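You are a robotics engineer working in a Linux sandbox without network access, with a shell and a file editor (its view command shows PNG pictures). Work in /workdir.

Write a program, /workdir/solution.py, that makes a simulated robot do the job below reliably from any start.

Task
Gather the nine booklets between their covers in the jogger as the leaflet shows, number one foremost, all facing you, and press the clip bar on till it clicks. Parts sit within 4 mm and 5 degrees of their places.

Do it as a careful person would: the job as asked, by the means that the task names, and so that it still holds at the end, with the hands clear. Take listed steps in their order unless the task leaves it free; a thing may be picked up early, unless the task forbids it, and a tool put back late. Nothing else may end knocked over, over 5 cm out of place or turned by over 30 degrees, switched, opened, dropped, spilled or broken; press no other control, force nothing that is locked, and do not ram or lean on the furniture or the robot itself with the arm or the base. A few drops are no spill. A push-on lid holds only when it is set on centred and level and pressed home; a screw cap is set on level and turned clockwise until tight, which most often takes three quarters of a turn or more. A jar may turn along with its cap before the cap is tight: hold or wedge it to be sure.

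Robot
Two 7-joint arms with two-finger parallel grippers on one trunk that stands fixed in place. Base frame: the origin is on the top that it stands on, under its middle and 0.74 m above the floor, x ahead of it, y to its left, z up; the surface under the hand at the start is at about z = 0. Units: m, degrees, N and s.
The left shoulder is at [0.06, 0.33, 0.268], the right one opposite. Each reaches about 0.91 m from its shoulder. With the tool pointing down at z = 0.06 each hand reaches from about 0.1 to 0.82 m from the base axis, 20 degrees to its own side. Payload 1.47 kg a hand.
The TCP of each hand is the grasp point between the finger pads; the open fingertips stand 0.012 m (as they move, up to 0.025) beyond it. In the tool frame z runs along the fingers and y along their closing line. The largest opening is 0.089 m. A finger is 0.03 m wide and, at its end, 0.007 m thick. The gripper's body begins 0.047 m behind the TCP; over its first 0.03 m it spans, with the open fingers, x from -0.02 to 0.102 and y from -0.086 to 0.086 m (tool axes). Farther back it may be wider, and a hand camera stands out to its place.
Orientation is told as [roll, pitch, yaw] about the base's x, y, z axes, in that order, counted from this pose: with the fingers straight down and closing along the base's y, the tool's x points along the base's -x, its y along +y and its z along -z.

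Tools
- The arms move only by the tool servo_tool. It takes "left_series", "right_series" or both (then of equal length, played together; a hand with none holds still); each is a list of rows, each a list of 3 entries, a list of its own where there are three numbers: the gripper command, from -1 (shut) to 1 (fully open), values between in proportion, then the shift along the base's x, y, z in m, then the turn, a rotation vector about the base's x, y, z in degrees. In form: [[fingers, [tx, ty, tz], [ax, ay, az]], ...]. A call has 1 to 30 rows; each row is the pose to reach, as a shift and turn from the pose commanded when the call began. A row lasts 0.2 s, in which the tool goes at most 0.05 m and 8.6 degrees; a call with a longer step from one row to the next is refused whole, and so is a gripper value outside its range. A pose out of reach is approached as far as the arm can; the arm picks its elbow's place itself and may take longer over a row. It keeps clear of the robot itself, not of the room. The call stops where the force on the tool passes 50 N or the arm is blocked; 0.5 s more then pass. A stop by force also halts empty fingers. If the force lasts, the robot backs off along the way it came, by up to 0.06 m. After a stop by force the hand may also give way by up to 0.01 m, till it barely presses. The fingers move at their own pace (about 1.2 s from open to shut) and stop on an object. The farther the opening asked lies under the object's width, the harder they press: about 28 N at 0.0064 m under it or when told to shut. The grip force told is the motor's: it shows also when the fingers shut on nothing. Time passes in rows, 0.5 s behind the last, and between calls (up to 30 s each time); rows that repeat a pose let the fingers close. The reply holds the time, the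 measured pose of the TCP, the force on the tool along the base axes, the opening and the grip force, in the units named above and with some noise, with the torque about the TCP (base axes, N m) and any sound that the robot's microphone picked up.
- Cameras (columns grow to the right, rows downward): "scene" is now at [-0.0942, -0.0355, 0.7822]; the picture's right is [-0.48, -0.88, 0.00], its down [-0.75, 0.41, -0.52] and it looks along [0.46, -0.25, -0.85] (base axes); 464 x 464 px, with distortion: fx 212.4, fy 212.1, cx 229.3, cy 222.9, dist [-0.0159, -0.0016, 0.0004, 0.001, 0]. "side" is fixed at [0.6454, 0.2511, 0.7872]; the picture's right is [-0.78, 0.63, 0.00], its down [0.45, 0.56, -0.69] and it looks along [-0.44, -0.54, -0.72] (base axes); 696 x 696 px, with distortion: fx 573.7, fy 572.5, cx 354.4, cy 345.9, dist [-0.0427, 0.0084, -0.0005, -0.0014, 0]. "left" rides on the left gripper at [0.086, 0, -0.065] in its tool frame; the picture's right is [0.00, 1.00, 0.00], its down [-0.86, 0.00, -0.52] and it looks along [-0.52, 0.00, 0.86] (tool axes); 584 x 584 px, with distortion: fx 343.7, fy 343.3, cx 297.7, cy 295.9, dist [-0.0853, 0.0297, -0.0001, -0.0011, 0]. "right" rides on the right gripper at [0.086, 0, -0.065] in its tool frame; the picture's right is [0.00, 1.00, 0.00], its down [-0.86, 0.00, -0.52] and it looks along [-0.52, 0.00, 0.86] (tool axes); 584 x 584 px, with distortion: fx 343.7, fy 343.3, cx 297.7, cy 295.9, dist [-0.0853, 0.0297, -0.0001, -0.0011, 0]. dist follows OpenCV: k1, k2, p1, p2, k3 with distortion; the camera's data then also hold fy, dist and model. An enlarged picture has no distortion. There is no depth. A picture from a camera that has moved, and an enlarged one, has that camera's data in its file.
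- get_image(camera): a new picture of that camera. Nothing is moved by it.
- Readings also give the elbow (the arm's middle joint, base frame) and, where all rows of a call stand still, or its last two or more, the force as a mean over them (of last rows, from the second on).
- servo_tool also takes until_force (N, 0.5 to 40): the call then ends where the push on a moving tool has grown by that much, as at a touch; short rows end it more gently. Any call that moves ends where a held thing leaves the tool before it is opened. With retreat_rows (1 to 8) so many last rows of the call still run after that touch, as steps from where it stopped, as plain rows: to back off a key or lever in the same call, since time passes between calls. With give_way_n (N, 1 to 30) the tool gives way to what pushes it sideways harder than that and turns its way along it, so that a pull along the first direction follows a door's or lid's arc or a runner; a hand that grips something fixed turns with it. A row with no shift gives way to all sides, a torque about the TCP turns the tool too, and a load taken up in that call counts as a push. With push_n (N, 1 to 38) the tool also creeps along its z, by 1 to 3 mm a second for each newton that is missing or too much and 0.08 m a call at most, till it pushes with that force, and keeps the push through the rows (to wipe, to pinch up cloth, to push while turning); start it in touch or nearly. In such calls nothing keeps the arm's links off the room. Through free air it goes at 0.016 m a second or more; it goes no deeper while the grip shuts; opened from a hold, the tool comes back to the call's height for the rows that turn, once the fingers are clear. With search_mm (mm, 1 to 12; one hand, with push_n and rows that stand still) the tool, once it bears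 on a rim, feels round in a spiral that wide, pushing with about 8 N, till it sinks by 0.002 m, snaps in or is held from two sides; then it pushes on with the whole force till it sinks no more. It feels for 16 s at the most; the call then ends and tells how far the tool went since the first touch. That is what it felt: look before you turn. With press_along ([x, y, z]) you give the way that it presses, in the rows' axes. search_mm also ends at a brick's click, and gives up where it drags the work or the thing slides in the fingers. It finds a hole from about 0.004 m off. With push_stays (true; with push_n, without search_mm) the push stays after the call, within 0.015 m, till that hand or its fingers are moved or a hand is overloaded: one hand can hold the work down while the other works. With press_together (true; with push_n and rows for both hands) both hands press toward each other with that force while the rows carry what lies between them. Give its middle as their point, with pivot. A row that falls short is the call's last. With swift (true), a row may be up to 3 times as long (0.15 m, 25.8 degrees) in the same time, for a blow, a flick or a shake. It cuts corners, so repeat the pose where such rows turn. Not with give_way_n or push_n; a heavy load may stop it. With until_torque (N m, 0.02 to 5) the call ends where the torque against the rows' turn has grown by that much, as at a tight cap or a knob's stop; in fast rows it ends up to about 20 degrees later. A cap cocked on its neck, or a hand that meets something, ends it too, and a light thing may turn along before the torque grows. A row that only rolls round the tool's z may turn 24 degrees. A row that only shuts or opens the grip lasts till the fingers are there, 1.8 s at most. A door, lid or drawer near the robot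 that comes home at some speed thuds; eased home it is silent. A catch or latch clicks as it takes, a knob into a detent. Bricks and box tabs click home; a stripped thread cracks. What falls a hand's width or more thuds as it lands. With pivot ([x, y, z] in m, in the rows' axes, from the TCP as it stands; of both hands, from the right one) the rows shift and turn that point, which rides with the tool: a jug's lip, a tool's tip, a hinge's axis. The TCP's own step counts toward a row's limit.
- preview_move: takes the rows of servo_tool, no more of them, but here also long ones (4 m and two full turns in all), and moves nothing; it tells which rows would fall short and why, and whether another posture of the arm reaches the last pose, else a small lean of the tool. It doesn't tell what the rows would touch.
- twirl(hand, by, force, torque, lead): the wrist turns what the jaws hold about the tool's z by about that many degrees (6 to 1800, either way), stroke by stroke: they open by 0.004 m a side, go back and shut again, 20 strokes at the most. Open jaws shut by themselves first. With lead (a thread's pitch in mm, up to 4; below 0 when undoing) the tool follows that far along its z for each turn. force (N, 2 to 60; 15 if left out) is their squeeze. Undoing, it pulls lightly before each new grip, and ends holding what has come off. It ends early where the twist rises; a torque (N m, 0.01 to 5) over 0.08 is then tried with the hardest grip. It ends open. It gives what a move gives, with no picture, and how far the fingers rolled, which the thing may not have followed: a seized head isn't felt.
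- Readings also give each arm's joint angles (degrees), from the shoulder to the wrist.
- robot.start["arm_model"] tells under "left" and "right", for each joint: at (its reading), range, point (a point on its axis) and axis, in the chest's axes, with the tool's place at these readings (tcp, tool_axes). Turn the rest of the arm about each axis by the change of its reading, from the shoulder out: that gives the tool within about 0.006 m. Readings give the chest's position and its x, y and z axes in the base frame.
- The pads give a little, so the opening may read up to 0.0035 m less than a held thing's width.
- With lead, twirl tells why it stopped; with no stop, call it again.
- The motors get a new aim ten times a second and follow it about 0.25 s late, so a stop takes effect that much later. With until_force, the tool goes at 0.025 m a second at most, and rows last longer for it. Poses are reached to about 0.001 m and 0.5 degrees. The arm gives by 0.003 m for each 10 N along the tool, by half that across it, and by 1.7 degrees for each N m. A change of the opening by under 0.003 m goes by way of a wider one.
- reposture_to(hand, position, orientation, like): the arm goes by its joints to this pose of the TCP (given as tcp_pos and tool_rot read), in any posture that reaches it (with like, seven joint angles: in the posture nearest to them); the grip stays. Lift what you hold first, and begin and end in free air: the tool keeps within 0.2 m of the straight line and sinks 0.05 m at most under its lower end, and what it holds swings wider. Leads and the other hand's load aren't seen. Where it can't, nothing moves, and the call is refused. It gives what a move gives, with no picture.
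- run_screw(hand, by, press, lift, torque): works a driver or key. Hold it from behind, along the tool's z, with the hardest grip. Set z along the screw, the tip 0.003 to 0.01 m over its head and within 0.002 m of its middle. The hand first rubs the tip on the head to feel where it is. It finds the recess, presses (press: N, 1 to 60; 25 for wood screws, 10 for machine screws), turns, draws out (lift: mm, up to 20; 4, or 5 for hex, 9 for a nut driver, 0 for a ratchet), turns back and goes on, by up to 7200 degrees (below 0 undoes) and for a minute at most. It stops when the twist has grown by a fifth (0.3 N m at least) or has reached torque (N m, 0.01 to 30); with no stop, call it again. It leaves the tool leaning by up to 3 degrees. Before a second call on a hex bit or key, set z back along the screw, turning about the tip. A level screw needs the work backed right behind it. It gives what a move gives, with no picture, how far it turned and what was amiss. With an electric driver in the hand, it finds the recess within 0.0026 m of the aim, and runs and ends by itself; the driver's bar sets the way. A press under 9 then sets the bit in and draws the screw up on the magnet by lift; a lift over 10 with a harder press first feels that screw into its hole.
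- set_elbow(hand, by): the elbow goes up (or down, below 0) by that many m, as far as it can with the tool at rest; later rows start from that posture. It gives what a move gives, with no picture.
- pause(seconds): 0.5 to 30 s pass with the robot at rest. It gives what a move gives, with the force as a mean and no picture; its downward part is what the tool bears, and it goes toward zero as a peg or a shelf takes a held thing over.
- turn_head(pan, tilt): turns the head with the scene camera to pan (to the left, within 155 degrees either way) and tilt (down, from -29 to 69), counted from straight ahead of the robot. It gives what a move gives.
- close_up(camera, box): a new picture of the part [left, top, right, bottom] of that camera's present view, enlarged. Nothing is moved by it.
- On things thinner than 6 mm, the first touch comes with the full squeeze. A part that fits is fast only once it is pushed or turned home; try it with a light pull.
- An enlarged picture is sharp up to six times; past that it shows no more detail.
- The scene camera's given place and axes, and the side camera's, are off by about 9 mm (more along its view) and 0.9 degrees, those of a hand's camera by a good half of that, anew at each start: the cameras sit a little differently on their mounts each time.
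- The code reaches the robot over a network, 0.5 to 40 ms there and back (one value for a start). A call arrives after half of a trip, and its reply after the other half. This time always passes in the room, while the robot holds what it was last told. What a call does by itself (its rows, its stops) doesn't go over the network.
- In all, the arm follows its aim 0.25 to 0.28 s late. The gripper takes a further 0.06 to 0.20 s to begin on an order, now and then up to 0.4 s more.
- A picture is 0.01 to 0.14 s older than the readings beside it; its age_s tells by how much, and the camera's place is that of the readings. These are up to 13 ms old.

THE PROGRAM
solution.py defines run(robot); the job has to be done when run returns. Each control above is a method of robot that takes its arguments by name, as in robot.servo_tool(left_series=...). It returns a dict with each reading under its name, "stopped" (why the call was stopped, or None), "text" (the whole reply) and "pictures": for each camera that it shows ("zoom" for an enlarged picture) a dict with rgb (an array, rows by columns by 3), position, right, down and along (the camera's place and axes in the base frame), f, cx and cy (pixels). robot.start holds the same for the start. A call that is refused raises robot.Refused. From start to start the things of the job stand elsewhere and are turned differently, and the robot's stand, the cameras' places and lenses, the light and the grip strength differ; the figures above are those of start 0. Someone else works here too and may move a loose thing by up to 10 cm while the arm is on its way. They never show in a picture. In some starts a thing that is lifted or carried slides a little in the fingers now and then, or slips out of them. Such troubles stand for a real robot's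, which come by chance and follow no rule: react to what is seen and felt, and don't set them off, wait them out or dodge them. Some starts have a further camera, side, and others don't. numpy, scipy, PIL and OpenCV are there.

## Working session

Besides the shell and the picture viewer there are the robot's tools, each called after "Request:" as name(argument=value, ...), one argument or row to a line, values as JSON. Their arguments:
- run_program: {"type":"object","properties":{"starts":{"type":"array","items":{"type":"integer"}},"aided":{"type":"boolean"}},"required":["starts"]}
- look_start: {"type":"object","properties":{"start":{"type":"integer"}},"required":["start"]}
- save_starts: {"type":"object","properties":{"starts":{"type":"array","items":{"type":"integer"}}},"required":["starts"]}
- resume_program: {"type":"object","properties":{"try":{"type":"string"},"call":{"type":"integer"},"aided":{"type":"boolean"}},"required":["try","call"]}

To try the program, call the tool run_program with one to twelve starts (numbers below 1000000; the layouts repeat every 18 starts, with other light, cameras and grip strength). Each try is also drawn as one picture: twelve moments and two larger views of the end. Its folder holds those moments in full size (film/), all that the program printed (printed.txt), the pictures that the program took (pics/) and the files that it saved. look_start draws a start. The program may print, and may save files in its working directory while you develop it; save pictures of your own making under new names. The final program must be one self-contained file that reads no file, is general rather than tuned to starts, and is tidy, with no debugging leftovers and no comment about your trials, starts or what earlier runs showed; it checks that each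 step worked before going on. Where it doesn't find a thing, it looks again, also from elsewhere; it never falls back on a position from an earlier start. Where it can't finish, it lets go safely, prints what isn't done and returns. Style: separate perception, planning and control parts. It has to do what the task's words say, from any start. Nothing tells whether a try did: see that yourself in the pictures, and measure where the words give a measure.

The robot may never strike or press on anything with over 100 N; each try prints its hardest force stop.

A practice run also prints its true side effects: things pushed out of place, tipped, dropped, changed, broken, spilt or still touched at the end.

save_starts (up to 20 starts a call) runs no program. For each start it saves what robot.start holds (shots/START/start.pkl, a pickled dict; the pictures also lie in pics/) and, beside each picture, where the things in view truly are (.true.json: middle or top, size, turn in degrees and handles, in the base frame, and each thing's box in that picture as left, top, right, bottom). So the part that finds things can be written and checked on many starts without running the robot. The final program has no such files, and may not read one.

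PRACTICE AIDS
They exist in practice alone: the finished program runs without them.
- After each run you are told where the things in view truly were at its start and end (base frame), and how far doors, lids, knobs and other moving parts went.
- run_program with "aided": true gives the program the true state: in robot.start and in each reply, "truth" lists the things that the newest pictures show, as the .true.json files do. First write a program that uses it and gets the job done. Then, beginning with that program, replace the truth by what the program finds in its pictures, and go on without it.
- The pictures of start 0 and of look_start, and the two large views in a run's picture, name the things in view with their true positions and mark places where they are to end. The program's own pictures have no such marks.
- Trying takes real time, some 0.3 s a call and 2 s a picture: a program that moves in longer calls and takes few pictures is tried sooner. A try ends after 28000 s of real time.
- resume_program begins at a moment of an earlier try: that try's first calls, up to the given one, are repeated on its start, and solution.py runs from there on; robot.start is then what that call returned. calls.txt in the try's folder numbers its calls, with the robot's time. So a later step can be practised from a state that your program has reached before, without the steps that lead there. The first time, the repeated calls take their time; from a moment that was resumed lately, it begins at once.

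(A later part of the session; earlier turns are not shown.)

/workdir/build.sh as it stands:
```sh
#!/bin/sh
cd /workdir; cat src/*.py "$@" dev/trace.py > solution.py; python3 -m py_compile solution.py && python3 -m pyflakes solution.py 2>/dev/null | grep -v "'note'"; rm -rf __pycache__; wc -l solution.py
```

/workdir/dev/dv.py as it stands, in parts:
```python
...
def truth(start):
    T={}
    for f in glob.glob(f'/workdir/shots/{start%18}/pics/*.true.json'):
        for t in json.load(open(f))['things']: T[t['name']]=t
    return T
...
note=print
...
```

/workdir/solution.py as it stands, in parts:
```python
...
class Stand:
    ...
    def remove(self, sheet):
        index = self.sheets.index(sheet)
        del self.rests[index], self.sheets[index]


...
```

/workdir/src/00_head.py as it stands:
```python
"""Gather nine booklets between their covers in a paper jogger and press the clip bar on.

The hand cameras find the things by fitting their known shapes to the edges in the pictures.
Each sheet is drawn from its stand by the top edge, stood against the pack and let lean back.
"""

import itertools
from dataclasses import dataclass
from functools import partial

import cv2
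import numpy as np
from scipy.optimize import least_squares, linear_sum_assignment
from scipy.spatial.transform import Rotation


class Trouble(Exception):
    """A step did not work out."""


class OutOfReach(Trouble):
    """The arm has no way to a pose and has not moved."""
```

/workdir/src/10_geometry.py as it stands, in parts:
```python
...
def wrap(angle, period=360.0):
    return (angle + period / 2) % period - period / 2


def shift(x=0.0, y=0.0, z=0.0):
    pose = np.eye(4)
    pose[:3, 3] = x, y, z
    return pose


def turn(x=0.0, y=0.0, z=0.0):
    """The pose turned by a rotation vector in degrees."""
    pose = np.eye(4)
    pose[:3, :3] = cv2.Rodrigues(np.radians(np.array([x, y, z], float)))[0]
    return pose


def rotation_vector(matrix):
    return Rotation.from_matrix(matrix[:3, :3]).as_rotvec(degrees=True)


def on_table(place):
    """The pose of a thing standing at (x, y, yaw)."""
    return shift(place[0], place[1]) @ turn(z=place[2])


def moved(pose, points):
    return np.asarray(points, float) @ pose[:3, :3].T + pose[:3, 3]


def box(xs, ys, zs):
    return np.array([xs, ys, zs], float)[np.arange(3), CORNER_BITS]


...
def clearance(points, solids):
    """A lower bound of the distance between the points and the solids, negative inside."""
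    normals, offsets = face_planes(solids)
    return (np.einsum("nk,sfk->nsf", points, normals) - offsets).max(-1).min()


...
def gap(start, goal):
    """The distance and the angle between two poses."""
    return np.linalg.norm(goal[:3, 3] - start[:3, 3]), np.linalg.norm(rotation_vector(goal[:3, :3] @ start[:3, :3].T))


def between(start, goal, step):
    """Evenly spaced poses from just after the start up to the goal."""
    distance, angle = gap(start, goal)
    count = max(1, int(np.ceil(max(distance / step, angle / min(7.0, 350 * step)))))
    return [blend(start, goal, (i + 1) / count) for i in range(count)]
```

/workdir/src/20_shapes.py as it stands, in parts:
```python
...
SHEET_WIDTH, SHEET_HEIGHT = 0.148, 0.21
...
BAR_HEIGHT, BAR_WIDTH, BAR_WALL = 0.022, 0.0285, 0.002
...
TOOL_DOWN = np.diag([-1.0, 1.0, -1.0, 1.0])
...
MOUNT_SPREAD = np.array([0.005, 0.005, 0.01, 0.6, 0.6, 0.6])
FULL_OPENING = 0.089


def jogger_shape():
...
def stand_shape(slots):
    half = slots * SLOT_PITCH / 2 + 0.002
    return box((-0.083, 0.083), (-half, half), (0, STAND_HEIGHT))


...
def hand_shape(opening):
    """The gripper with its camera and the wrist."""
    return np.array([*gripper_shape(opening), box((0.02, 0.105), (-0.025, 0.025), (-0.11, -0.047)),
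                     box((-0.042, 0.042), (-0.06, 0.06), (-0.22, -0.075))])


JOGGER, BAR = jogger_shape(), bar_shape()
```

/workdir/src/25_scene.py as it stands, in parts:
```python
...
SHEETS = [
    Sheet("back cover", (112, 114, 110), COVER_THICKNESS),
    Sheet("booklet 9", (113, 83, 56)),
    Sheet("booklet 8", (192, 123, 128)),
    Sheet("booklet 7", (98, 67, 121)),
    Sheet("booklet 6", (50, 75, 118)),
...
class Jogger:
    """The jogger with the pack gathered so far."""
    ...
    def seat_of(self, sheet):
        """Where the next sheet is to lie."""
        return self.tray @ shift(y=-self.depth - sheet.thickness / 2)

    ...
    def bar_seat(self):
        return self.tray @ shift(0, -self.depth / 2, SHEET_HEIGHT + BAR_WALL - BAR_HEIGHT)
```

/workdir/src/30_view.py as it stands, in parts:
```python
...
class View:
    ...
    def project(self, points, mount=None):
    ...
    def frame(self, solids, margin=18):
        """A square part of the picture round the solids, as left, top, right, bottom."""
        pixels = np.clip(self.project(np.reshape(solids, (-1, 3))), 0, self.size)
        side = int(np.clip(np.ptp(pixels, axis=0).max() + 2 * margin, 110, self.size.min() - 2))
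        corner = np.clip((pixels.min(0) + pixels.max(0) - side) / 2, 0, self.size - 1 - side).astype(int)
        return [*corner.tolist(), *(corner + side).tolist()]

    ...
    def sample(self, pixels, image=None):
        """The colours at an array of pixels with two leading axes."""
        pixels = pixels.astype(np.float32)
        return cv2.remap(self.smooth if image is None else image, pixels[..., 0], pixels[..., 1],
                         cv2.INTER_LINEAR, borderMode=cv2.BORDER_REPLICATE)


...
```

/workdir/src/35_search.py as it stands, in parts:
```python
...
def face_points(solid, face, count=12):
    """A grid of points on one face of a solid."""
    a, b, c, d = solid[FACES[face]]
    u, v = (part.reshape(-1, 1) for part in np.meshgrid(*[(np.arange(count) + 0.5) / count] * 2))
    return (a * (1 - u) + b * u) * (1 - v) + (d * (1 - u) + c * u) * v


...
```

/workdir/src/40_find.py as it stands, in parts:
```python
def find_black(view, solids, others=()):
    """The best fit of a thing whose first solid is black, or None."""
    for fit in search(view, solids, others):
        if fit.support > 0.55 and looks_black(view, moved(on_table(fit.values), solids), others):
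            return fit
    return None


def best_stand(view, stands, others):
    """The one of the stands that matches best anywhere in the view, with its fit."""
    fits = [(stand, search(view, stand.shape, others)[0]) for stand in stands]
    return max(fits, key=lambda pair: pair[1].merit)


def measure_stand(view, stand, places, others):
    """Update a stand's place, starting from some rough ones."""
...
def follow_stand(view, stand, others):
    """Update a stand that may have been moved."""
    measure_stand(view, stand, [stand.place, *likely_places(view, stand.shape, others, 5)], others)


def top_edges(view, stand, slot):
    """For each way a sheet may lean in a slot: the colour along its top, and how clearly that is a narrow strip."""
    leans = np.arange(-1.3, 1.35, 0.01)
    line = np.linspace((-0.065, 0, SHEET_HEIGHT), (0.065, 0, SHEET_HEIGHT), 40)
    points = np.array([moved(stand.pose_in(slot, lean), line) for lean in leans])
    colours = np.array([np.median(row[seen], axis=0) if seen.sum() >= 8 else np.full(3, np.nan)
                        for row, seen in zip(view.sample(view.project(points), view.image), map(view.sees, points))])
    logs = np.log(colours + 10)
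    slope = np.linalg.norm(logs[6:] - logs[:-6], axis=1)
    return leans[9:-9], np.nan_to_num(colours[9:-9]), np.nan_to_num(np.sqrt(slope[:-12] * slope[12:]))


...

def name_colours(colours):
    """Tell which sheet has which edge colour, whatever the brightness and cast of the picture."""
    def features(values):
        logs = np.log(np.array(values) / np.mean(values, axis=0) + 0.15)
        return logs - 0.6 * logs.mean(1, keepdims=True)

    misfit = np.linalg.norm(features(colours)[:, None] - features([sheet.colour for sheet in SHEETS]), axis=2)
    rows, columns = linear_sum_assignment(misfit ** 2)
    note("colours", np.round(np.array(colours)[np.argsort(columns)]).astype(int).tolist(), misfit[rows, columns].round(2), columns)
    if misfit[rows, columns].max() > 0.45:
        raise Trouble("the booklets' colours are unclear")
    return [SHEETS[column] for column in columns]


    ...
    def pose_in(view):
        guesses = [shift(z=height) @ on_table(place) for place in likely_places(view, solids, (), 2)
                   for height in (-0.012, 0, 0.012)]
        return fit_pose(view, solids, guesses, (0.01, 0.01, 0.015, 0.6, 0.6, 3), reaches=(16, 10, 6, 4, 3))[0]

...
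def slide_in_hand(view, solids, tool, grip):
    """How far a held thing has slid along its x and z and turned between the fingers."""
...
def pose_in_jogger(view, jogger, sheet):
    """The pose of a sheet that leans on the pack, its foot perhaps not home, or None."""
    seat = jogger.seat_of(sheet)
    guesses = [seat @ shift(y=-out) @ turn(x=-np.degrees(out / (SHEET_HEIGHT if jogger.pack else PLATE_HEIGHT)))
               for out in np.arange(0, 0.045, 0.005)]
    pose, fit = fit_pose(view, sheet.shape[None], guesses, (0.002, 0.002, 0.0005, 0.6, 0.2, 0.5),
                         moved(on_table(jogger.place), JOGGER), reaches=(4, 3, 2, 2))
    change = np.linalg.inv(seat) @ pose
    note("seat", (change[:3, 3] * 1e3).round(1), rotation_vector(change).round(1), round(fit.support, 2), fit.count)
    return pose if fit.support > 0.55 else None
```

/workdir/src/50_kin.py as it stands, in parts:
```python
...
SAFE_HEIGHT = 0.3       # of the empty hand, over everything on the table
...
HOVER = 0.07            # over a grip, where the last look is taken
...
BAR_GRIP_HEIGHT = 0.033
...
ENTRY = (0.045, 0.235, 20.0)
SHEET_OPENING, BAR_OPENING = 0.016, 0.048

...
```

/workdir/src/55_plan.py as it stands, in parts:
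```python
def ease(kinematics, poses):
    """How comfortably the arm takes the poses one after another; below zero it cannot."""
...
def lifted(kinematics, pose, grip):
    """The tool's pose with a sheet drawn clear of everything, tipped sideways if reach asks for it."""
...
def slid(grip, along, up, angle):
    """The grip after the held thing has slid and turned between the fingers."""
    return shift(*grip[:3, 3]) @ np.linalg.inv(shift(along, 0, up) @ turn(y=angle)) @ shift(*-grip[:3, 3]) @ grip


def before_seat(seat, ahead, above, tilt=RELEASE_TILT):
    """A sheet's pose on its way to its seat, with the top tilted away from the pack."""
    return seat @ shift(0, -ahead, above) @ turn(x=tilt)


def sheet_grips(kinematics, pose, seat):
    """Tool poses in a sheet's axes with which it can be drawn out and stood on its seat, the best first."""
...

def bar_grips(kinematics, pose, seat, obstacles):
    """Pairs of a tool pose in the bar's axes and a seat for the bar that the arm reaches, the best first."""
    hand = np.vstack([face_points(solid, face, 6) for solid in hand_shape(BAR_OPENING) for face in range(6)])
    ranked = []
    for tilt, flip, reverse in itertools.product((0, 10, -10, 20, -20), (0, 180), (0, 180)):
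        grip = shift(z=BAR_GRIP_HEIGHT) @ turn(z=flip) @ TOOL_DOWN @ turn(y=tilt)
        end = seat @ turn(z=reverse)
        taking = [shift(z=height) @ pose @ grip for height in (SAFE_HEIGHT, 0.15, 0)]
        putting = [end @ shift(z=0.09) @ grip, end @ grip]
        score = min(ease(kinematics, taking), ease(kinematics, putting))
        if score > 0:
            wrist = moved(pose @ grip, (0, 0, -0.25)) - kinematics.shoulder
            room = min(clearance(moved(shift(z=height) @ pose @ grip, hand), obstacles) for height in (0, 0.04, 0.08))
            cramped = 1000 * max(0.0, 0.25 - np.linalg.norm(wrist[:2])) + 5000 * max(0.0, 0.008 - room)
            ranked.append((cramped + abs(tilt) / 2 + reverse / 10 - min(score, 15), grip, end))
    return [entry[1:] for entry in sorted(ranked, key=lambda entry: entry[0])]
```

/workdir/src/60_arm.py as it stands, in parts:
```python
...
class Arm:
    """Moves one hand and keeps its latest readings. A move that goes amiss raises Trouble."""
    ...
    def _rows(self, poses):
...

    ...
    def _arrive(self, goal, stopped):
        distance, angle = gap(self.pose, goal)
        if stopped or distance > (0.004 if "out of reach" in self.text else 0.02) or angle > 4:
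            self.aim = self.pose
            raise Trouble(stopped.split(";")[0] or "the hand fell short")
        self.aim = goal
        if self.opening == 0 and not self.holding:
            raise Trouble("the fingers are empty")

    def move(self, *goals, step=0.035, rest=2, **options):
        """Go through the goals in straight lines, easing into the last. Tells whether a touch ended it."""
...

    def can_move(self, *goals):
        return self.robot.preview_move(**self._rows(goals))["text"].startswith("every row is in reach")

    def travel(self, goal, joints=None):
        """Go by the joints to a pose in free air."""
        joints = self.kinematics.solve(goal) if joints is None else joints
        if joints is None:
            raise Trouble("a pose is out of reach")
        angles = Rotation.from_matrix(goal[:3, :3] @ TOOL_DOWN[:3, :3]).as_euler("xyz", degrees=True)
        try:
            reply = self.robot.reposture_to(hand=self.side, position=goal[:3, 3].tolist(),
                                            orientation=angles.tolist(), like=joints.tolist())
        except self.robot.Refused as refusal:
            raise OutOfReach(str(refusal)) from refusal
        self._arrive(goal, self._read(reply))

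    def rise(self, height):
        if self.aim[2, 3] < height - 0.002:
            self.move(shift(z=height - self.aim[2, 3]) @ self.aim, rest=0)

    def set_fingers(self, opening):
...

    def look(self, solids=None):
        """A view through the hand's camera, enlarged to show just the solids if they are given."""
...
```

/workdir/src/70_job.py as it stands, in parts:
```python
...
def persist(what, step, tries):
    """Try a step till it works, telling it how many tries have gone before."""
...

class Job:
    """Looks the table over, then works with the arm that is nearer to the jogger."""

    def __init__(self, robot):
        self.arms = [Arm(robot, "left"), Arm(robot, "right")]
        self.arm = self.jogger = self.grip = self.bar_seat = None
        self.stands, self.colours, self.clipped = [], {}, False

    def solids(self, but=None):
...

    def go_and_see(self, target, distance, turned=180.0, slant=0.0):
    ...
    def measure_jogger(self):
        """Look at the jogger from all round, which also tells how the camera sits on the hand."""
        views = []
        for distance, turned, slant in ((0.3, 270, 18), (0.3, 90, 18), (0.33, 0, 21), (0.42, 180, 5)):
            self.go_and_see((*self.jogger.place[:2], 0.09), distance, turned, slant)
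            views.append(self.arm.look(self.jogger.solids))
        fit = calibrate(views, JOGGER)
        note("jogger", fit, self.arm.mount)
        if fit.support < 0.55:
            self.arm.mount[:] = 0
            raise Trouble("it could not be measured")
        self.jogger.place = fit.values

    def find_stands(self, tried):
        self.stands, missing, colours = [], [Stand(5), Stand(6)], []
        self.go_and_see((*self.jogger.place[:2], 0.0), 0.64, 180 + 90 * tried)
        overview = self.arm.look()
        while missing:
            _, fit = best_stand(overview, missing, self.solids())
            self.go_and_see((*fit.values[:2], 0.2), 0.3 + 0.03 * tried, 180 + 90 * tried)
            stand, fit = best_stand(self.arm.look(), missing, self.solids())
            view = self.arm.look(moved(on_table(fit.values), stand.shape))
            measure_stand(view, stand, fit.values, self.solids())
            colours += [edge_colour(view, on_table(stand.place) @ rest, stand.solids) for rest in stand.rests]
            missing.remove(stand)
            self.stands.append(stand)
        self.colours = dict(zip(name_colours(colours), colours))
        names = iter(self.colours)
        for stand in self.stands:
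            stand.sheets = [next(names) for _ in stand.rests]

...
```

```bash
cd /workdir && python3 - <<'EOF'
def sub(path, old, new):
    s=open(path).read(); assert s.count(old)==1,(path,old,s.count(old)); open(path,'w').write(s.replace(old,new))
def cut(path, a, b, new):
    s=open(path).read(); i=s.index(a); j=s.index(b,i) if b else len(s); open(path,'w').write(s[:i]+new+s[j:])
open('dev/ed.py','w').write('''def sub(path, old, new):
    s=open(path).read(); assert s.count(old)==1,(path,old,s.count(old)); open(path,'w').write(s.replace(old,new))
def cut(path, a, b, new):
    s=open(path).read(); i=s.index(a); j=s.index(b,i) if b else len(s); open(path,'w').write(s[:i]+new+s[j:])
''')
sub('src/00_head.py','''    """The arm has no way to a pose and has not moved."""
''','''    """The arm has no way to a pose and has not moved."""


class EmptyHand(Trouble):
    """The fingers have missed or lost what they were to hold."""
''')
sub('src/00_head.py','from scipy.optimize','from scipy.ndimage import maximum_filter1d\nfrom scipy.optimize')
sub('src/00_head.py','import itertools\n','import itertools\nfrom contextlib import suppress\n')
sub('src/10_geometry.py','def between(','''def near(first, second, distance, angle):
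    return bool(np.less(gap(first, second), (distance, angle)).all())


def between(''')
sub('src/20_shapes.py','FULL_OPENING = 0.089\n','FULL_OPENING = 0.089\nFINGERTIP = 0.025       # beyond the TCP, when shut\n')
cut('src/40_find.py','def top_edges(','def name_colours','''LEANS = np.arange(-1.2, 1.25, 0.01)
LEANING_BACK = np.exp(-((LEANS - 1) / 0.12) ** 2)


def top_edges(view, stand, slot):
    """For each lean of a sheet in a slot: the colour along its top, and how clearly that is a narrow strip."""
    leans = LEANS[0] + 0.01 * np.arange(-9, len(LEANS) + 9)
    line = np.linspace((-0.065, 0, SHEET_HEIGHT), (0.065, 0, SHEET_HEIGHT), 40)
    points = np.array([moved(stand.pose_in(slot, lean), line) for lean in leans])
    colours = np.array([np.median(row[seen], axis=0) if seen.sum() >= 8 else np.full(3, np.nan)
                        for row, seen in zip(view.sample(view.project(points), view.image), map(view.sees, points))])
    slope = np.linalg.norm(np.log(colours[6:] + 10) - np.log(colours[:-6] + 10), axis=1)
    return np.nan_to_num(colours[9:-9]), np.nan_to_num(np.sqrt(slope[:-12] * slope[12:]))


def edge_colour(view, stand, slot):
    """The colour of the top edge of a sheet that leans back in a slot."""
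    colours, clarity = top_edges(view, stand, slot)
    return colours[np.argmax(clarity * colours.mean(1) * LEANING_BACK)]


def find_lean(views, stand, slot, colour):
    """The lean of the sheet with this colour in its slot that the views agree on. The last is the closest."""
    def evidence(view):
        colours, clarity = top_edges(view, stand, slot)
        logs = np.log(colours + 10) - np.log(colour + 10)
        unlike = np.linalg.norm(logs - 0.75 * logs.mean(1, keepdims=True), axis=1)
        return np.sqrt(clarity) * np.exp(-(unlike / 0.25) ** 2)

    merits = np.array([evidence(view) for view in views])
    agreed = np.exp(np.log(maximum_filter1d(merits, 13) + 0.03).mean(0))
    best = np.argmax((agreed + 0.2 * merits[-1]) * (1 + LEANING_BACK / len(views)))
    note("lean", LEANS[best].round(2), merits[:, best].round(2), agreed[best].round(2), agreed[np.abs(LEANS - LEANS[best]) > 0.25].max().round(2))
    if agreed[best] < 0.15:
        raise Trouble("it is not to be seen in its slot")
    return LEANS[best]


''')
sub('src/40_find.py','''    """The pose of a sheet that leans on the pack, its foot perhaps not home, or None."""''','''    """The pose of a sheet that leans on the pack, its foot perhaps not home."""''')
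sub('src/40_find.py','''    return pose if fit.support > 0.55 else None
''','''    if fit.support < 0.55:
        raise Trouble("it is not to be seen on the pack")
    return pose
''')
cut('src/55_plan.py','def bar_grips(',None,'''def surface(solids):
    return np.vstack([face_points(solid, face, 6) for solid in solids for face in range(6)] + list(solids))


def room(solids, poses, obstacles):
    """How near some solids come to the obstacles in any of the poses."""
    points = surface(solids)
    return min(clearance(moved(pose, points), obstacles) for pose in poses)


def column(pose):
    """Poses on the straight way down to this one."""
    return [shift(z=height) @ pose for height in (0.2, 0.12, 0.06, 0.03, 0)]


def bar_grips(kinematics, pose, seat, obstacles, margin=0.004):
    """Pairs of a tool pose in the bar's axes and a seat for the bar that the arm reaches, the best first."""
    ranked = []
    for tilt, flip in itertools.product((0, 10, -10, 20, -20), (0, 180)):
        grip = shift(z=BAR_GRIP_HEIGHT) @ turn(z=flip) @ TOOL_DOWN @ turn(y=tilt)
        taking = ease(kinematics, [pose @ grip, shift(z=SAFE_HEIGHT) @ pose @ grip])
        if taking < 0 or room(hand_shape(BAR_OPENING), column(pose @ grip), obstacles) < margin:
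            continue
        wrist = moved(pose @ grip, (0, 0, -0.25)) - kinematics.shoulder
        cramped = 1000 * max(0.0, 0.25 - np.linalg.norm(wrist[:2]))
        for reverse in (0, 180):
            end = seat @ turn(z=reverse)
            score = min(taking, ease(kinematics, [end @ shift(z=0.09) @ grip, end @ grip]))
            if score > 0:
                ranked.append((cramped + abs(tilt) / 2 + reverse / 10 - min(score, 15), grip, end))
    return [entry[1:] for entry in sorted(ranked, key=lambda entry: entry[0])]


def bar_strokes(kinematics, pose, seat, obstacles):
    """Pairs of tool poses between which the fingertips can slide the bar to where a hand has room for it."""
    for distance, heading in itertools.product((0.04, 0.07, 0.1), range(0, 360, 45)):
        end = pose @ turn(z=heading) @ shift(y=distance) @ turn(z=-heading)
        if room(BAR, between(pose, end, 0.02), obstacles) < 0.002 or not bar_grips(kinematics, end, seat, obstacles, 0.012):
            continue
        for tilt, yaw in itertools.product((0, 15, -15, 30, -30), (90, 270, 0, 180)):
            touch = shift(z=BAR_HEIGHT) @ turn(z=yaw) @ TOOL_DOWN @ turn(x=tilt) @ shift(z=-FINGERTIP)
            way = column(pose @ touch) + column(end @ touch)[::-1]
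            if ease(kinematics, way) > 0 and room(hand_shape(0), way, obstacles) > 0.003:
                yield pose @ touch, end @ touch


def foot_pushes(kinematics, pose):
    """Tool poses that set the fingertips on the face of a sheet in the jogger, near its foot."""
    for flip in (0, 180):
        tool = pose @ shift(0, -0.007, 0.05) @ turn(x=40) @ turn(z=flip) @ TOOL_DOWN @ shift(-0.035, 0, -FINGERTIP)
        if ease(kinematics, [tool @ shift(z=-0.24), tool]) > 0:
            yield tool


''')
# arm
sub('src/60_arm.py','''        if stopped or distance > (0.004 if "out of reach" in self.text else 0.02) or angle > 4:
            self.aim = self.pose
            raise Trouble(stopped.split(";")[0] or "the hand fell short")
        self.aim = goal
        if self.opening == 0 and not self.holding:
            raise Trouble("the fingers are empty")
''','''        short = "out of reach" in self.text and not near(self.pose, goal, 0.004, 4)
        self.aim = self.pose if stopped or short else goal
        if self.opening == 0 and (not self.holding or "left the tool" in stopped):
            self.width = 0.0
            raise EmptyHand("the fingers are empty")
        if stopped or short or not near(self.pose, goal, 0.02, 6):
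            raise Trouble(stopped.split(";")[0] or "the hand fell short")
''')
sub('src/60_arm.py','''        distance, angle = gap(self.pose, goal)
''','')
sub('src/60_arm.py','''    def rise(self''','''    def approach(self, start, goal):
        """Travel to a pose, if that can be done, and tell whether the goal is in reach from there."""
        try:
            self.travel(start)
        except OutOfReach:
            return False
        return self.robot.preview_move(**self._rows([goal]))["text"].startswith("every row is in reach")

    def reach(self, *goals):
        """Go slowly through the goals, where nothing ought to be in the way."""
        if self.move(*goals, step=0.005, rest=1, until_force=5):
            raise Trouble("the hand met something")

    def stroke(self, start, end, force):
        """Set the shut fingertips down on a thing and draw it along."""
        self.set_fingers(NEARLY_SHUT)
        self.reach(shift(z=0.015) @ start)
        if not self.move(shift(z=-0.006) @ start, step=0.001, until_force=2):
            raise Trouble("the fingertips did not meet it")
        self.move(end @ np.linalg.inv(start) @ self.aim, step=0.004, push_n=force, press_along=[0, 0, -1])
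        self.move(shift(z=0.02) @ self.aim, step=0.005, rest=0)
        self.rise(SAFE_HEIGHT)

    def rise(self''')
cut('src/60_arm.py','    def can_move(','    def travel(','')
sub('src/60_arm.py','raise Trouble("a pose is out of reach")','raise OutOfReach("a pose is out of reach")')
sub('src/50_kin.py','SHEET_OPENING, BAR_OPENING = 0.016, 0.048','NEARLY_SHUT, SHEET_OPENING, BAR_OPENING = 0.0002, 0.016, 0.048')
# job
sub('src/70_job.py','''        self.arm = self.jogger = self.grip = self.bar_seat = None
''','''        self.arm = self.jogger = self.grip = self.bar_seat = self.way_back = None
''')
cut('src/70_job.py','''            stand, fit = best_stand(self.arm.look()''',None,'''            stand, fit = best_stand(view := self.arm.look(), missing, self.solids())
            measure_stand(view, stand, [fit.values], self.solids())
            view = self.arm.look(stand.solids)
            colours += [edge_colour(view, stand, slot) for slot in stand.sheets]
            missing.remove(stand)
            self.stands.append(stand)
        self.colours = dict(zip(name_colours(colours), colours))
        names = iter(self.colours)
        for stand in self.stands:
            stand.sheets = {slot: next(names) for slot in stand.sheets}

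    # Gathering the sheets

    def home_of(self, sheet):
        return next((stand, slot) for stand in self.stands for slot in stand.sheets if stand.sheets[slot] == sheet)

    def watch(self, stand):
        view = self.arm.look()
        follow_stand(view, stand, self.solids(but=stand))
        return view

    def hover_over(self, sheet, tried):
        """Bring the hand over a sheet and tell how it leans. After a mishap, look from aside first."""
        arm, (stand, slot) = self.arm, self.home_of(sheet)
        views, lean = [], 1.0
        for turned in (110 + 20 * tried, 230 + 20 * tried) if tried else ():
            self.go_and_see((*stand.place[:2], 0.2), 0.33, turned, 12)
            views.append(self.watch(stand))
        for _ in range(3):
            pose = stand.pose_in(slot, lean)
            grips = sheet_grips(arm.kinematics, pose, self.jogger.seat_of(sheet))
            self.grip = first_of(grip for grip in grips if arm.approach(pose @ shift(z=0.1) @ grip, pose @ grip))
            arm.move(pose @ shift(z=HOVER) @ self.grip)
            views.append(self.watch(stand))
            lean = find_lean(views, stand, slot, self.colours[sheet])
            if near(stand.pose_in(slot, lean), pose, 0.008, 2):
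                return lean
        raise Trouble("it does not stay where it is")

    def take(self, sheet, tried):
        arm, (stand, slot) = self.arm, self.home_of(sheet)
        if arm.opening != SHEET_OPENING:
            arm.set_fingers(SHEET_OPENING)
        lean = self.hover_over(sheet, tried)
        pose, back = stand.pose_in(slot, lean), on_table(stand.place)[:3, 1]
        if lean < 0.3 and slot - 1 in stand.sheets:
            tips = stand.pose_in(slot, 0.6) @ self.grip
            tips[:3, 3] = moved(pose, (0, 0.003, SHEET_HEIGHT))
            start = tips @ shift(z=-FINGERTIP)
            arm.stroke(start, shift(*back * 0.016 * (1 - lean)) @ start, 2)
            raise Trouble("it leant on its neighbour and has been tipped back")
        arm.reach(pose @ shift(z=0.04) @ self.grip, pose @ self.grip)
        arm.look()
        arm.set_fingers(0)
        if arm.width > 1.7 * sheet.thickness:
            arm.set_fingers(SHEET_OPENING)
            raise Trouble("the fingers caught more than one sheet")
        drawn = shift(*back * 0.0015 * lean) @ shift(z=0.07) @ pose
        self.way_back = [lifted(arm.kinematics, drawn, self.grip), drawn @ self.grip, pose @ self.grip]
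        arm.move(*self.way_back[1::-1], step=0.025, rest=0)

    def enter_jogger(self, seat):
        """Lower the held sheet between the jogger's sides. If it has turned in the fingers it lands on one."""
        arm = self.arm
        arm.travel(before_seat(seat, *ENTRY) @ self.grip)
        for angle in (0, 2.2, -2.2, 4.4, -4.4, 6.6, -6.6):
            grip = slid(self.grip, 0, 0, angle)
            arm.move(before_seat(seat, 0.018, 0.105) @ grip, rest=1)
            for _ in range(3):
                if not arm.move(before_seat(seat, 0.012, 0.04) @ grip, step=0.005, rest=0, until_force=3):
                    self.grip = grip
                    return
                note("mouth", angle, self.height_over(seat))
            arm.move(before_seat(seat, 0.018, 0.105) @ grip, step=0.015, rest=0)
        arm.move(before_seat(seat, *ENTRY) @ self.grip)
        raise Trouble("it does not go into the jogger")

    def height_over(self, seat):
        return (np.linalg.inv(seat) @ self.arm.pose @ np.linalg.inv(self.grip))[2, 3]

    def stand_in(self, seat):
        """Set the sheet's foot down against the pack and let the sheet lean back."""
        arm, grip = self.arm, self.grip
        height = np.inf
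        way = [before_seat(seat, 0.002, 0.022) @ grip, before_seat(seat, -0.001, -0.004) @ grip]
        for _ in range(4):
            arm.move(*way[int(height < 0.022):], step=0.002, until_force=4)
            last, height = height, self.height_over(seat)
            note("touch", round(height * 1e3, 1))
            if height < 0.002 or last - height < 0.001:
                break
        arm.set_fingers(SHEET_OPENING)
        arm.move(*(before_seat(seat, 0, height + more, 7) @ grip for more in (0.018, 0.038)), step=0.005, rest=0)
        arm.move(before_seat(seat, 0, 0.09, 7) @ grip, rest=1)

    def gather(self, sheet, tried):
        note("==", sheet.name)
        self.put_back()
        self.take(sheet, tried)
        self.enter_jogger(self.jogger.seat_of(sheet))
        with suppress(EmptyHand):
            self.stand_in(self.jogger.seat_of(sheet))

    def settle(self, sheet, tried):
        """See that the sheet lies flat on the pack, and push its foot home if it does not."""
        arm, seat = self.arm, self.jogger.seat_of(sheet)
        if arm.opening != SHEET_OPENING:
            arm.set_fingers(SHEET_OPENING)
        if tried:
            self.go_and_see(moved(seat, (0, 0, 0.1)), 0.33, 90 + 60 * tried, 10)
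        pose = pose_in_jogger(arm.look(), self.jogger, sheet)
        if not near(pose, seat, 0.004, 2):
            pushes = foot_pushes(arm.kinematics, pose)
            tool = first_of(tool for tool in pushes if arm.approach(tool @ shift(z=-0.24), tool))
            arm.set_fingers(NEARLY_SHUT)
            arm.reach(tool @ shift(z=-0.008))
            arm.move(seat @ shift(y=0.004) @ np.linalg.inv(pose) @ tool, step=0.002, until_force=3)
            arm.move(tool @ shift(z=-0.24))
            raise Trouble("its foot stood off and has been pushed home")
        stand, slot = self.home_of(sheet)
        self.jogger.pack.append(stand.sheets.pop(slot))

    # The clip bar

    def find_bar(self):
        fit = find_black(self.arm.look(), BAR, self.solids())
        note("bar", fit)
        if fit is None:
            raise Trouble("it is not in sight")
        return on_table((*fit.values[:2], wrap(fit.values[2] + 90, 180) - 90))

    def check_bar(self, expected, distance, angle):
        seen = self.find_bar()
        for pose in (seen, seen @ turn(z=180)):
            if near(pose, expected, distance, angle):
                return pose
        raise Trouble("it has been moved")

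    def take_bar(self, tried):
        arm = self.arm
        arm.set_fingers(BAR_OPENING)
        self.go_and_see((self.jogger.place[0] - 0.1, self.jogger.place[1], 0.0), 0.55, 180 + 70 * tried)
        pose = self.find_bar()
        setting = arm.kinematics, pose, self.jogger.bar_seat, np.concatenate([self.solids(), self.posts])
        for self.grip, self.bar_seat in bar_grips(*setting):
            if arm.approach(shift(z=SAFE_HEIGHT) @ pose @ self.grip, pose @ self.grip):
                break
        else:
            strokes = bar_strokes(*setting)
            arm.stroke(*first_of(way for way in strokes if arm.approach(shift(z=SAFE_HEIGHT) @ way[0], way[0])), 5)
            raise Trouble("it lay cramped and has been slid aside")
        note("grip", rotation_vector(self.grip @ TOOL_DOWN))
        arm.move(shift(z=0.2) @ pose @ self.grip, rest=0)
        arm.reach(shift(z=HOVER) @ pose @ self.grip)
        pose = self.check_bar(pose, 0.006, 4)
        arm.reach(shift(z=0.03) @ pose @ self.grip, pose @ self.grip)
        self.check_bar(pose, 0.006, 4)
        arm.set_fingers(0)
        if abs(arm.width - BAR_WIDTH) > 0.003:
            arm.set_fingers(BAR_OPENING)
            raise Trouble("the fingers did not get it across its width")
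        self.way_back = [shift(z=height) @ pose @ self.grip for height in (SAFE_HEIGHT, 0.04, 0)]
        arm.move(self.way_back[0], step=0.025, rest=0)

    def clip(self, tried):
        note("== bar")
        self.put_back()
        self.take_bar(tried)
        arm, seat = self.arm, self.bar_seat
        arm.travel(seat @ shift(z=0.09) @ self.grip)
        arm.move(seat @ shift(z=0.04) @ self.grip, step=0.015)
        self.grip = slid(self.grip, *slide_in_hand(arm.look(), BAR, arm.pose, self.grip))
        arm.move(seat @ shift(z=0.028) @ self.grip, step=0.015, rest=3)
        arm.sounds.clear()
        for force in (12, 18, 25):
            arm.move(seat @ shift(z=-0.015) @ self.grip, step=0.002, until_force=force)
            note(force, ((np.linalg.inv(seat) @ arm.pose @ np.linalg.inv(self.grip))[:3, 3] * 1e3).round(1), arm.sounds)
            self.clipped = any("snap" in sound or "click" in sound for sound in arm.sounds)
            if self.clipped:
                return
        arm.move(seat @ shift(z=0.04) @ self.grip, step=0.005)
        raise Trouble("it did not click")

    # The whole

    def put_back(self):
        """Return what the hand holds to where it came from."""
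        arm = self.arm
        if arm.holding:
            high, low, home = self.way_back
            arm.rise(high[2, 3])
            arm.travel(high)
            arm.move(low)
            arm.move(home, step=0.004, until_force=4)
            arm.set_fingers(arm.width + 0.014)

    def work(self):
        persist("jogger", self.find_jogger, 3)
        persist("stands", self.find_stands, 4)
        for sheet in SHEETS:
            persist(sheet.name, partial(self.gather, sheet), 8)
            persist(sheet.name, partial(self.settle, sheet), 5)
        persist("clip bar", self.clip, 8)

    def withdraw(self):
        if self.clipped:
            self.arm.set_fingers(BAR_OPENING)
            self.arm.move(self.bar_seat @ shift(z=0.1) @ self.grip)
            self.arm.look()
        self.put_back()
        self.arm.opening = self.arm.opening or SHEET_OPENING
        self.arm.rise(SAFE_HEIGHT + 0.05)

    def left_over(self):
        pack = self.jogger.pack if self.jogger else []
        return [sheet.name for sheet in SHEETS if sheet not in pack] + ([] if self.clipped else ["clip bar"])


def run(robot):
    job = Job(robot)
    for part in (job.work, job.withdraw):
        try:
            part()
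        except (Trouble, robot.Refused) as trouble:
            print(f"Stopped: {trouble}")
    print(f"Not done: {', '.join(job.left_over())}" if job.left_over() else "Done: the pack is gathered and clipped.")
''')
sub('src/70_job.py','''class Job:''','''def first_of(choices):
    for choice in choices:
        return choice
    raise Trouble("it is out of reach")


class Job:''')
sub('src/70_job.py','''        self.arm = self.jogger = self.grip''','''        self.arm = self.arms[0]
        self.posts = robot_shape([arm.kinematics.shoulder for arm in self.arms])
        self.jogger = self.grip''')
sub('src/20_shapes.py','JOGGER, BAR = ','''def robot_shape(shoulders):
    """The head's pole and the columns under the shoulders, in the base frame."""
    column = box((-0.058, 0.058), (-0.058, 0.058), (0, 0.25))
    return np.array([box((-0.06, 0.085), (-0.045, 0.045), (0, 0.13)),
                     *(moved(shift(*shoulder[:2]), column) for shoulder in shoulders)])


JOGGER, BAR = ''')
EOF
./build.sh
cat > /tmp/a.py <<'EOF'
import sys;sys.path.insert(0,'/workdir/dev')
from dv import *
S=pickle.load(open('shots/0/start.pkl','rb'))
class R: start=S
A={s:Arm(R,s) for s in('left','right')};posts=robot_shape([a.kinematics.shoulder for a in A.values()])
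rng=np.random.default_rng(0);pl=lambda t:(*t['centre'][:2],t['yaw'])
for i in range(18):
    T=truth(i);J=Jogger(pl(T['paper jogger']));J.pack=SHEETS;K=A['left' if i==14 else 'right'].kinematics
    ob=np.concatenate([J.solids,posts]+[moved(on_table(pl(T[k])),stand_shape(n))[None] for k,n in(('long slotted stand',6),('short slotted stand',5)) if k in T])
    out=[];t0=time.time()
    for k in range(7):
        while True:
            a=rng.uniform(0,6.28);d=rng.uniform(.04,.1)*(k>0);P=shift(d*np.cos(a),d*np.sin(a))@on_table(pl(T['clip bar']))
            if k==0 or room(BAR,[P],ob)>.005: break
        g=bar_grips(K,P,J.bar_seat,ob)
        out.append(str(len(g)) if g else ('drag' if next(bar_strokes(K,P,J.bar_seat,ob),None) is not None else 'NONE')+str(P[:2,3].round(2)))
    print(i,out,round(time.time()-t0))
EOF
python3 /tmp/a.py
```

```text
1336 solution.py
0 ['12', '20', '4', 'drag[ 0.12 -0.19]', '2', '8', '8'] 1
1 ['drag[ 0.24 -0.18]', '4', '4', '4', '4', '8', '8'] 1
2 ['20', '6', '4', '20', '20', '10', '18'] 1
3 ['drag[ 0.2  -0.18]', '9', '7', '4', 'drag[ 0.11 -0.15]', '2', 'drag[ 0.2  -0.25]'] 1
4 ['10', '10', '4', 'drag[ 0.13 -0.02]', '2', '4', '8'] 2
5 ['4', '4', '8', '8', '8', 'drag[ 0.22 -0.32]', '8'] 1
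6 ['2', '2', '2', '2', '2', '2', 'drag[ 0.01 -0.16]'] 1
7 ['2', 'drag[ 0.04 -0.16]', 'drag[ 0.06 -0.17]', 'drag[ 0.08 -0.14]', '14', 'drag[ 0.15 -0.25]', '2'] 1
8 ['18', '2', 'drag[ 0.14 -0.05]', 'drag[0.14 0.  ]', 'drag[ 0.11 -0.02]', '6', '18'] 3
9 ['8', '4', '4', '2', '8', '4', '8'] 1
10 ['drag[ 0.25 -0.17]', '4', '2', '4', '2', '2', '4'] 1
11 ['4', '12', 'drag[0.12 0.02]', '2', '16', '10', '2'] 2
12 ['4', 'drag[ 0.2  -0.27]', '4', 'drag[ 0.23 -0.2 ]', '8', '10', 'drag[ 0.22 -0.31]'] 1
13 ['4', 'drag[ 0.15 -0.23]', 'drag[ 0.21 -0.27]', 'drag[ 0.16 -0.3 ]', '4', 'drag[ 0.17 -0.29]', 'drag[ 0.19 -0.29]'] 2
14 ['12', '4', '4', '8', 'drag[0.14 0.03]', '4', '20'] 1
15 ['4', '8', '8', 'drag[ 0.15 -0.23]', '8', '8', 'drag[ 0.14 -0.23]'] 1
16 ['4', '8', '12', '16', '8', 'drag[ 0.23 -0.2 ]', 'drag[ 0.19 -0.3 ]'] 1
17 ['4', '4', '4', '2', '2', '2', '2'] 0
```

```bash
cd /workdir && cat > /tmp/b.py <<'EOF'
exec(open('/tmp/a.py').read().split('for i in range(18)')[0])
for i in (1,3,10,15,6,12):
    T=truth(i);J=Jogger(pl(T['paper jogger']));J.pack=SHEETS;K=A['right'].kinematics
    st=np.array([moved(on_table(pl(T[k])),stand_shape(n)) for k,n in(('long slotted stand',6),('short slotted stand',5)) if k in T])
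    P=on_table(pl(T['clip bar']));print(i)
    for flip in (0,180):
        o=[]
        for tilt in (-30,-20,-10,0,10,20,30):
            g=shift(z=BAR_GRIP_HEIGHT) @ turn(z=flip) @ TOOL_DOWN @ turn(y=tilt)
            o.append('%d: e%d/%d j%d s%d p%d'%(tilt,ease(K,[P@g,shift(z=.3)@P@g]),max(ease(K,[J.bar_seat@turn(z=r)@shift(z=.09)@g,J.bar_seat@turn(z=r)@g]) for r in(0,180)),*[1e3*room(hand_shape(.048),column(P@g),ob) for ob in(J.solids,st,posts)]))
        print('  ',flip,' | '.join(o))
EOF
python3 /tmp/b.py
```

```text
1
   0 -30: e22/22 j1 s8 p85 | -20: e15/18 j0 s17 p83 | -10: e8/15 j1 s28 p68 | 0: e2/13 j1 s35 p63 | 10: e-1/15 j3 s49 p62 | 20: e-1/18 j6 s64 p54 | 30: e0/22 j8 s78 p54
   180 -30: e0/22 j8 s111 p54 | -20: e-1/18 j6 s114 p54 | -10: e-1/15 j3 s106 p62 | 0: e2/13 j1 s92 p63 | 10: e8/15 j1 s79 p68 | 20: e15/18 j0 s66 p83 | 30: e10/22 j1 s56 p85
3
   0 -30: e17/21 j5 s34 p56 | -20: e9/17 j3 s47 p56 | -10: e2/8 j3 s61 p62 | 0: e-1/1 j5 s75 p47 | 10: e-1/8 j5 s85 p14 | 20: e-1/17 j5 s98 p13 | 30: e-1/16 j6 s113 p11
   180 -30: e-1/21 j6 s112 p11 | -20: e-1/17 j5 s122 p13 | -10: e-1/8 j5 s135 p14 | 0: e-1/1 j5 s138 p47 | 10: e2/8 j3 s115 p49 | 20: e9/17 j3 s97 p49 | 30: e5/16 j5 s81 p50
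10
   0 -30: e24/59 j-4 s-11 p90 | -20: e17/51 j-4 s-6 p88 | -10: e10/42 j-4 s13 p74 | 0: e4/34 j-4 s31 p69 | 10: e0/25 j-4 s45 p67 | 20: e0/17 j-4 s55 p60 | 30: e1/8 j-5 s67 p60
   180 -30: e1/59 j-5 s52 p60 | -20: e0/51 j-4 s60 p60 | -10: e0/42 j-4 s66 p67 | 0: e4/34 j-4 s59 p69 | 10: e10/25 j-4 s51 p74 | 20: e17/17 j-4 s42 p88 | 30: e11/8 j-4 s32 p90
15
   0 -30: e10/34 j20 s84 p37 | -20: e3/28 j18 s90 p32 | -10: e-1/22 j14 s83 p27 | 0: e-1/16 j11 s72 p23 | 10: e-1/13 j6 s63 p19 | 20: e-1/8 j5 s52 p19 | 30: e-1/3 j5 s43 p19
   180 -30: e-1/34 j5 s5 p19 | -20: e-1/28 j5 s14 p19 | -10: e-1/22 j6 s20 p19 | 0: e-1/16 j11 s31 p23 | 10: e-1/13 j14 s46 p27 | 20: e3/8 j18 s57 p32 | 30: e10/3 j20 s67 p37
6
   0 -30: e11/55 j41 s67 p-18 | -20: e3/52 j40 s75 p-9 | -10: e-1/49 j41 s75 p1 | 0: e-1/46 j42 s76 p16 | 10: e-1/49 j38 s78 p8 | 20: e-1/52 j33 s89 p-7 | 30: e-1/48 j28 s83 p-7
   180 -30: e-1/55 j9 s52 p-7 | -20: e-1/52 j29 s59 p-7 | -10: e-1/49 j38 s70 p8 | 0: e-1/46 j42 s81 p18 | 10: e-1/49 j41 s90 p17 | 20: e3/52 j40 s80 p19 | 30: e7/48 j41 s67 p8
12
   0 -30: e9/62 j18 s17 p36 | -20: e2/61 j20 s27 p31 | -10: e-1/60 j22 s36 p24 | 0: e-1/59 j24 s45 p22 | 10: e-1/60 j25 s54 p15 | 20: e-1/61 j25 s65 p15 | 30: e-1/61 j24 s66 p15
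   180 -30: e-1/62 j24 s23 p15 | -20: e-1/61 j25 s34 p15 | -10: e-1/60 j25 s44 p15 | 0: e-1/59 j24 s54 p22 | 10: e-1/60 j22 s64 p24 | 20: e2/61 j20 s72 p31 | 30: e9/61 j18 s60 p36
```

```bash
cd /workdir && sed -i 's/itertools.product((0, 10, -10, 20, -20), (0, 180)):/itertools.product((0, 10, -10, 20, -20, 28, -28), (0, 180)):/; s/cramped + abs(tilt) \/ 2 + reverse/cramped + tilt ** 2 \/ 20 + reverse/' src/55_plan.py && grep -n 'cramped' src/55_plan.py && ./build.sh
```

```text
92:        cramped = 1000 * max(0.0, 0.25 - np.linalg.norm(wrist[:2]))
97:                ranked.append((cramped + tilt ** 2 / 20 + reverse / 10 - min(score, 15), grip, end))
1336 solution.py
```

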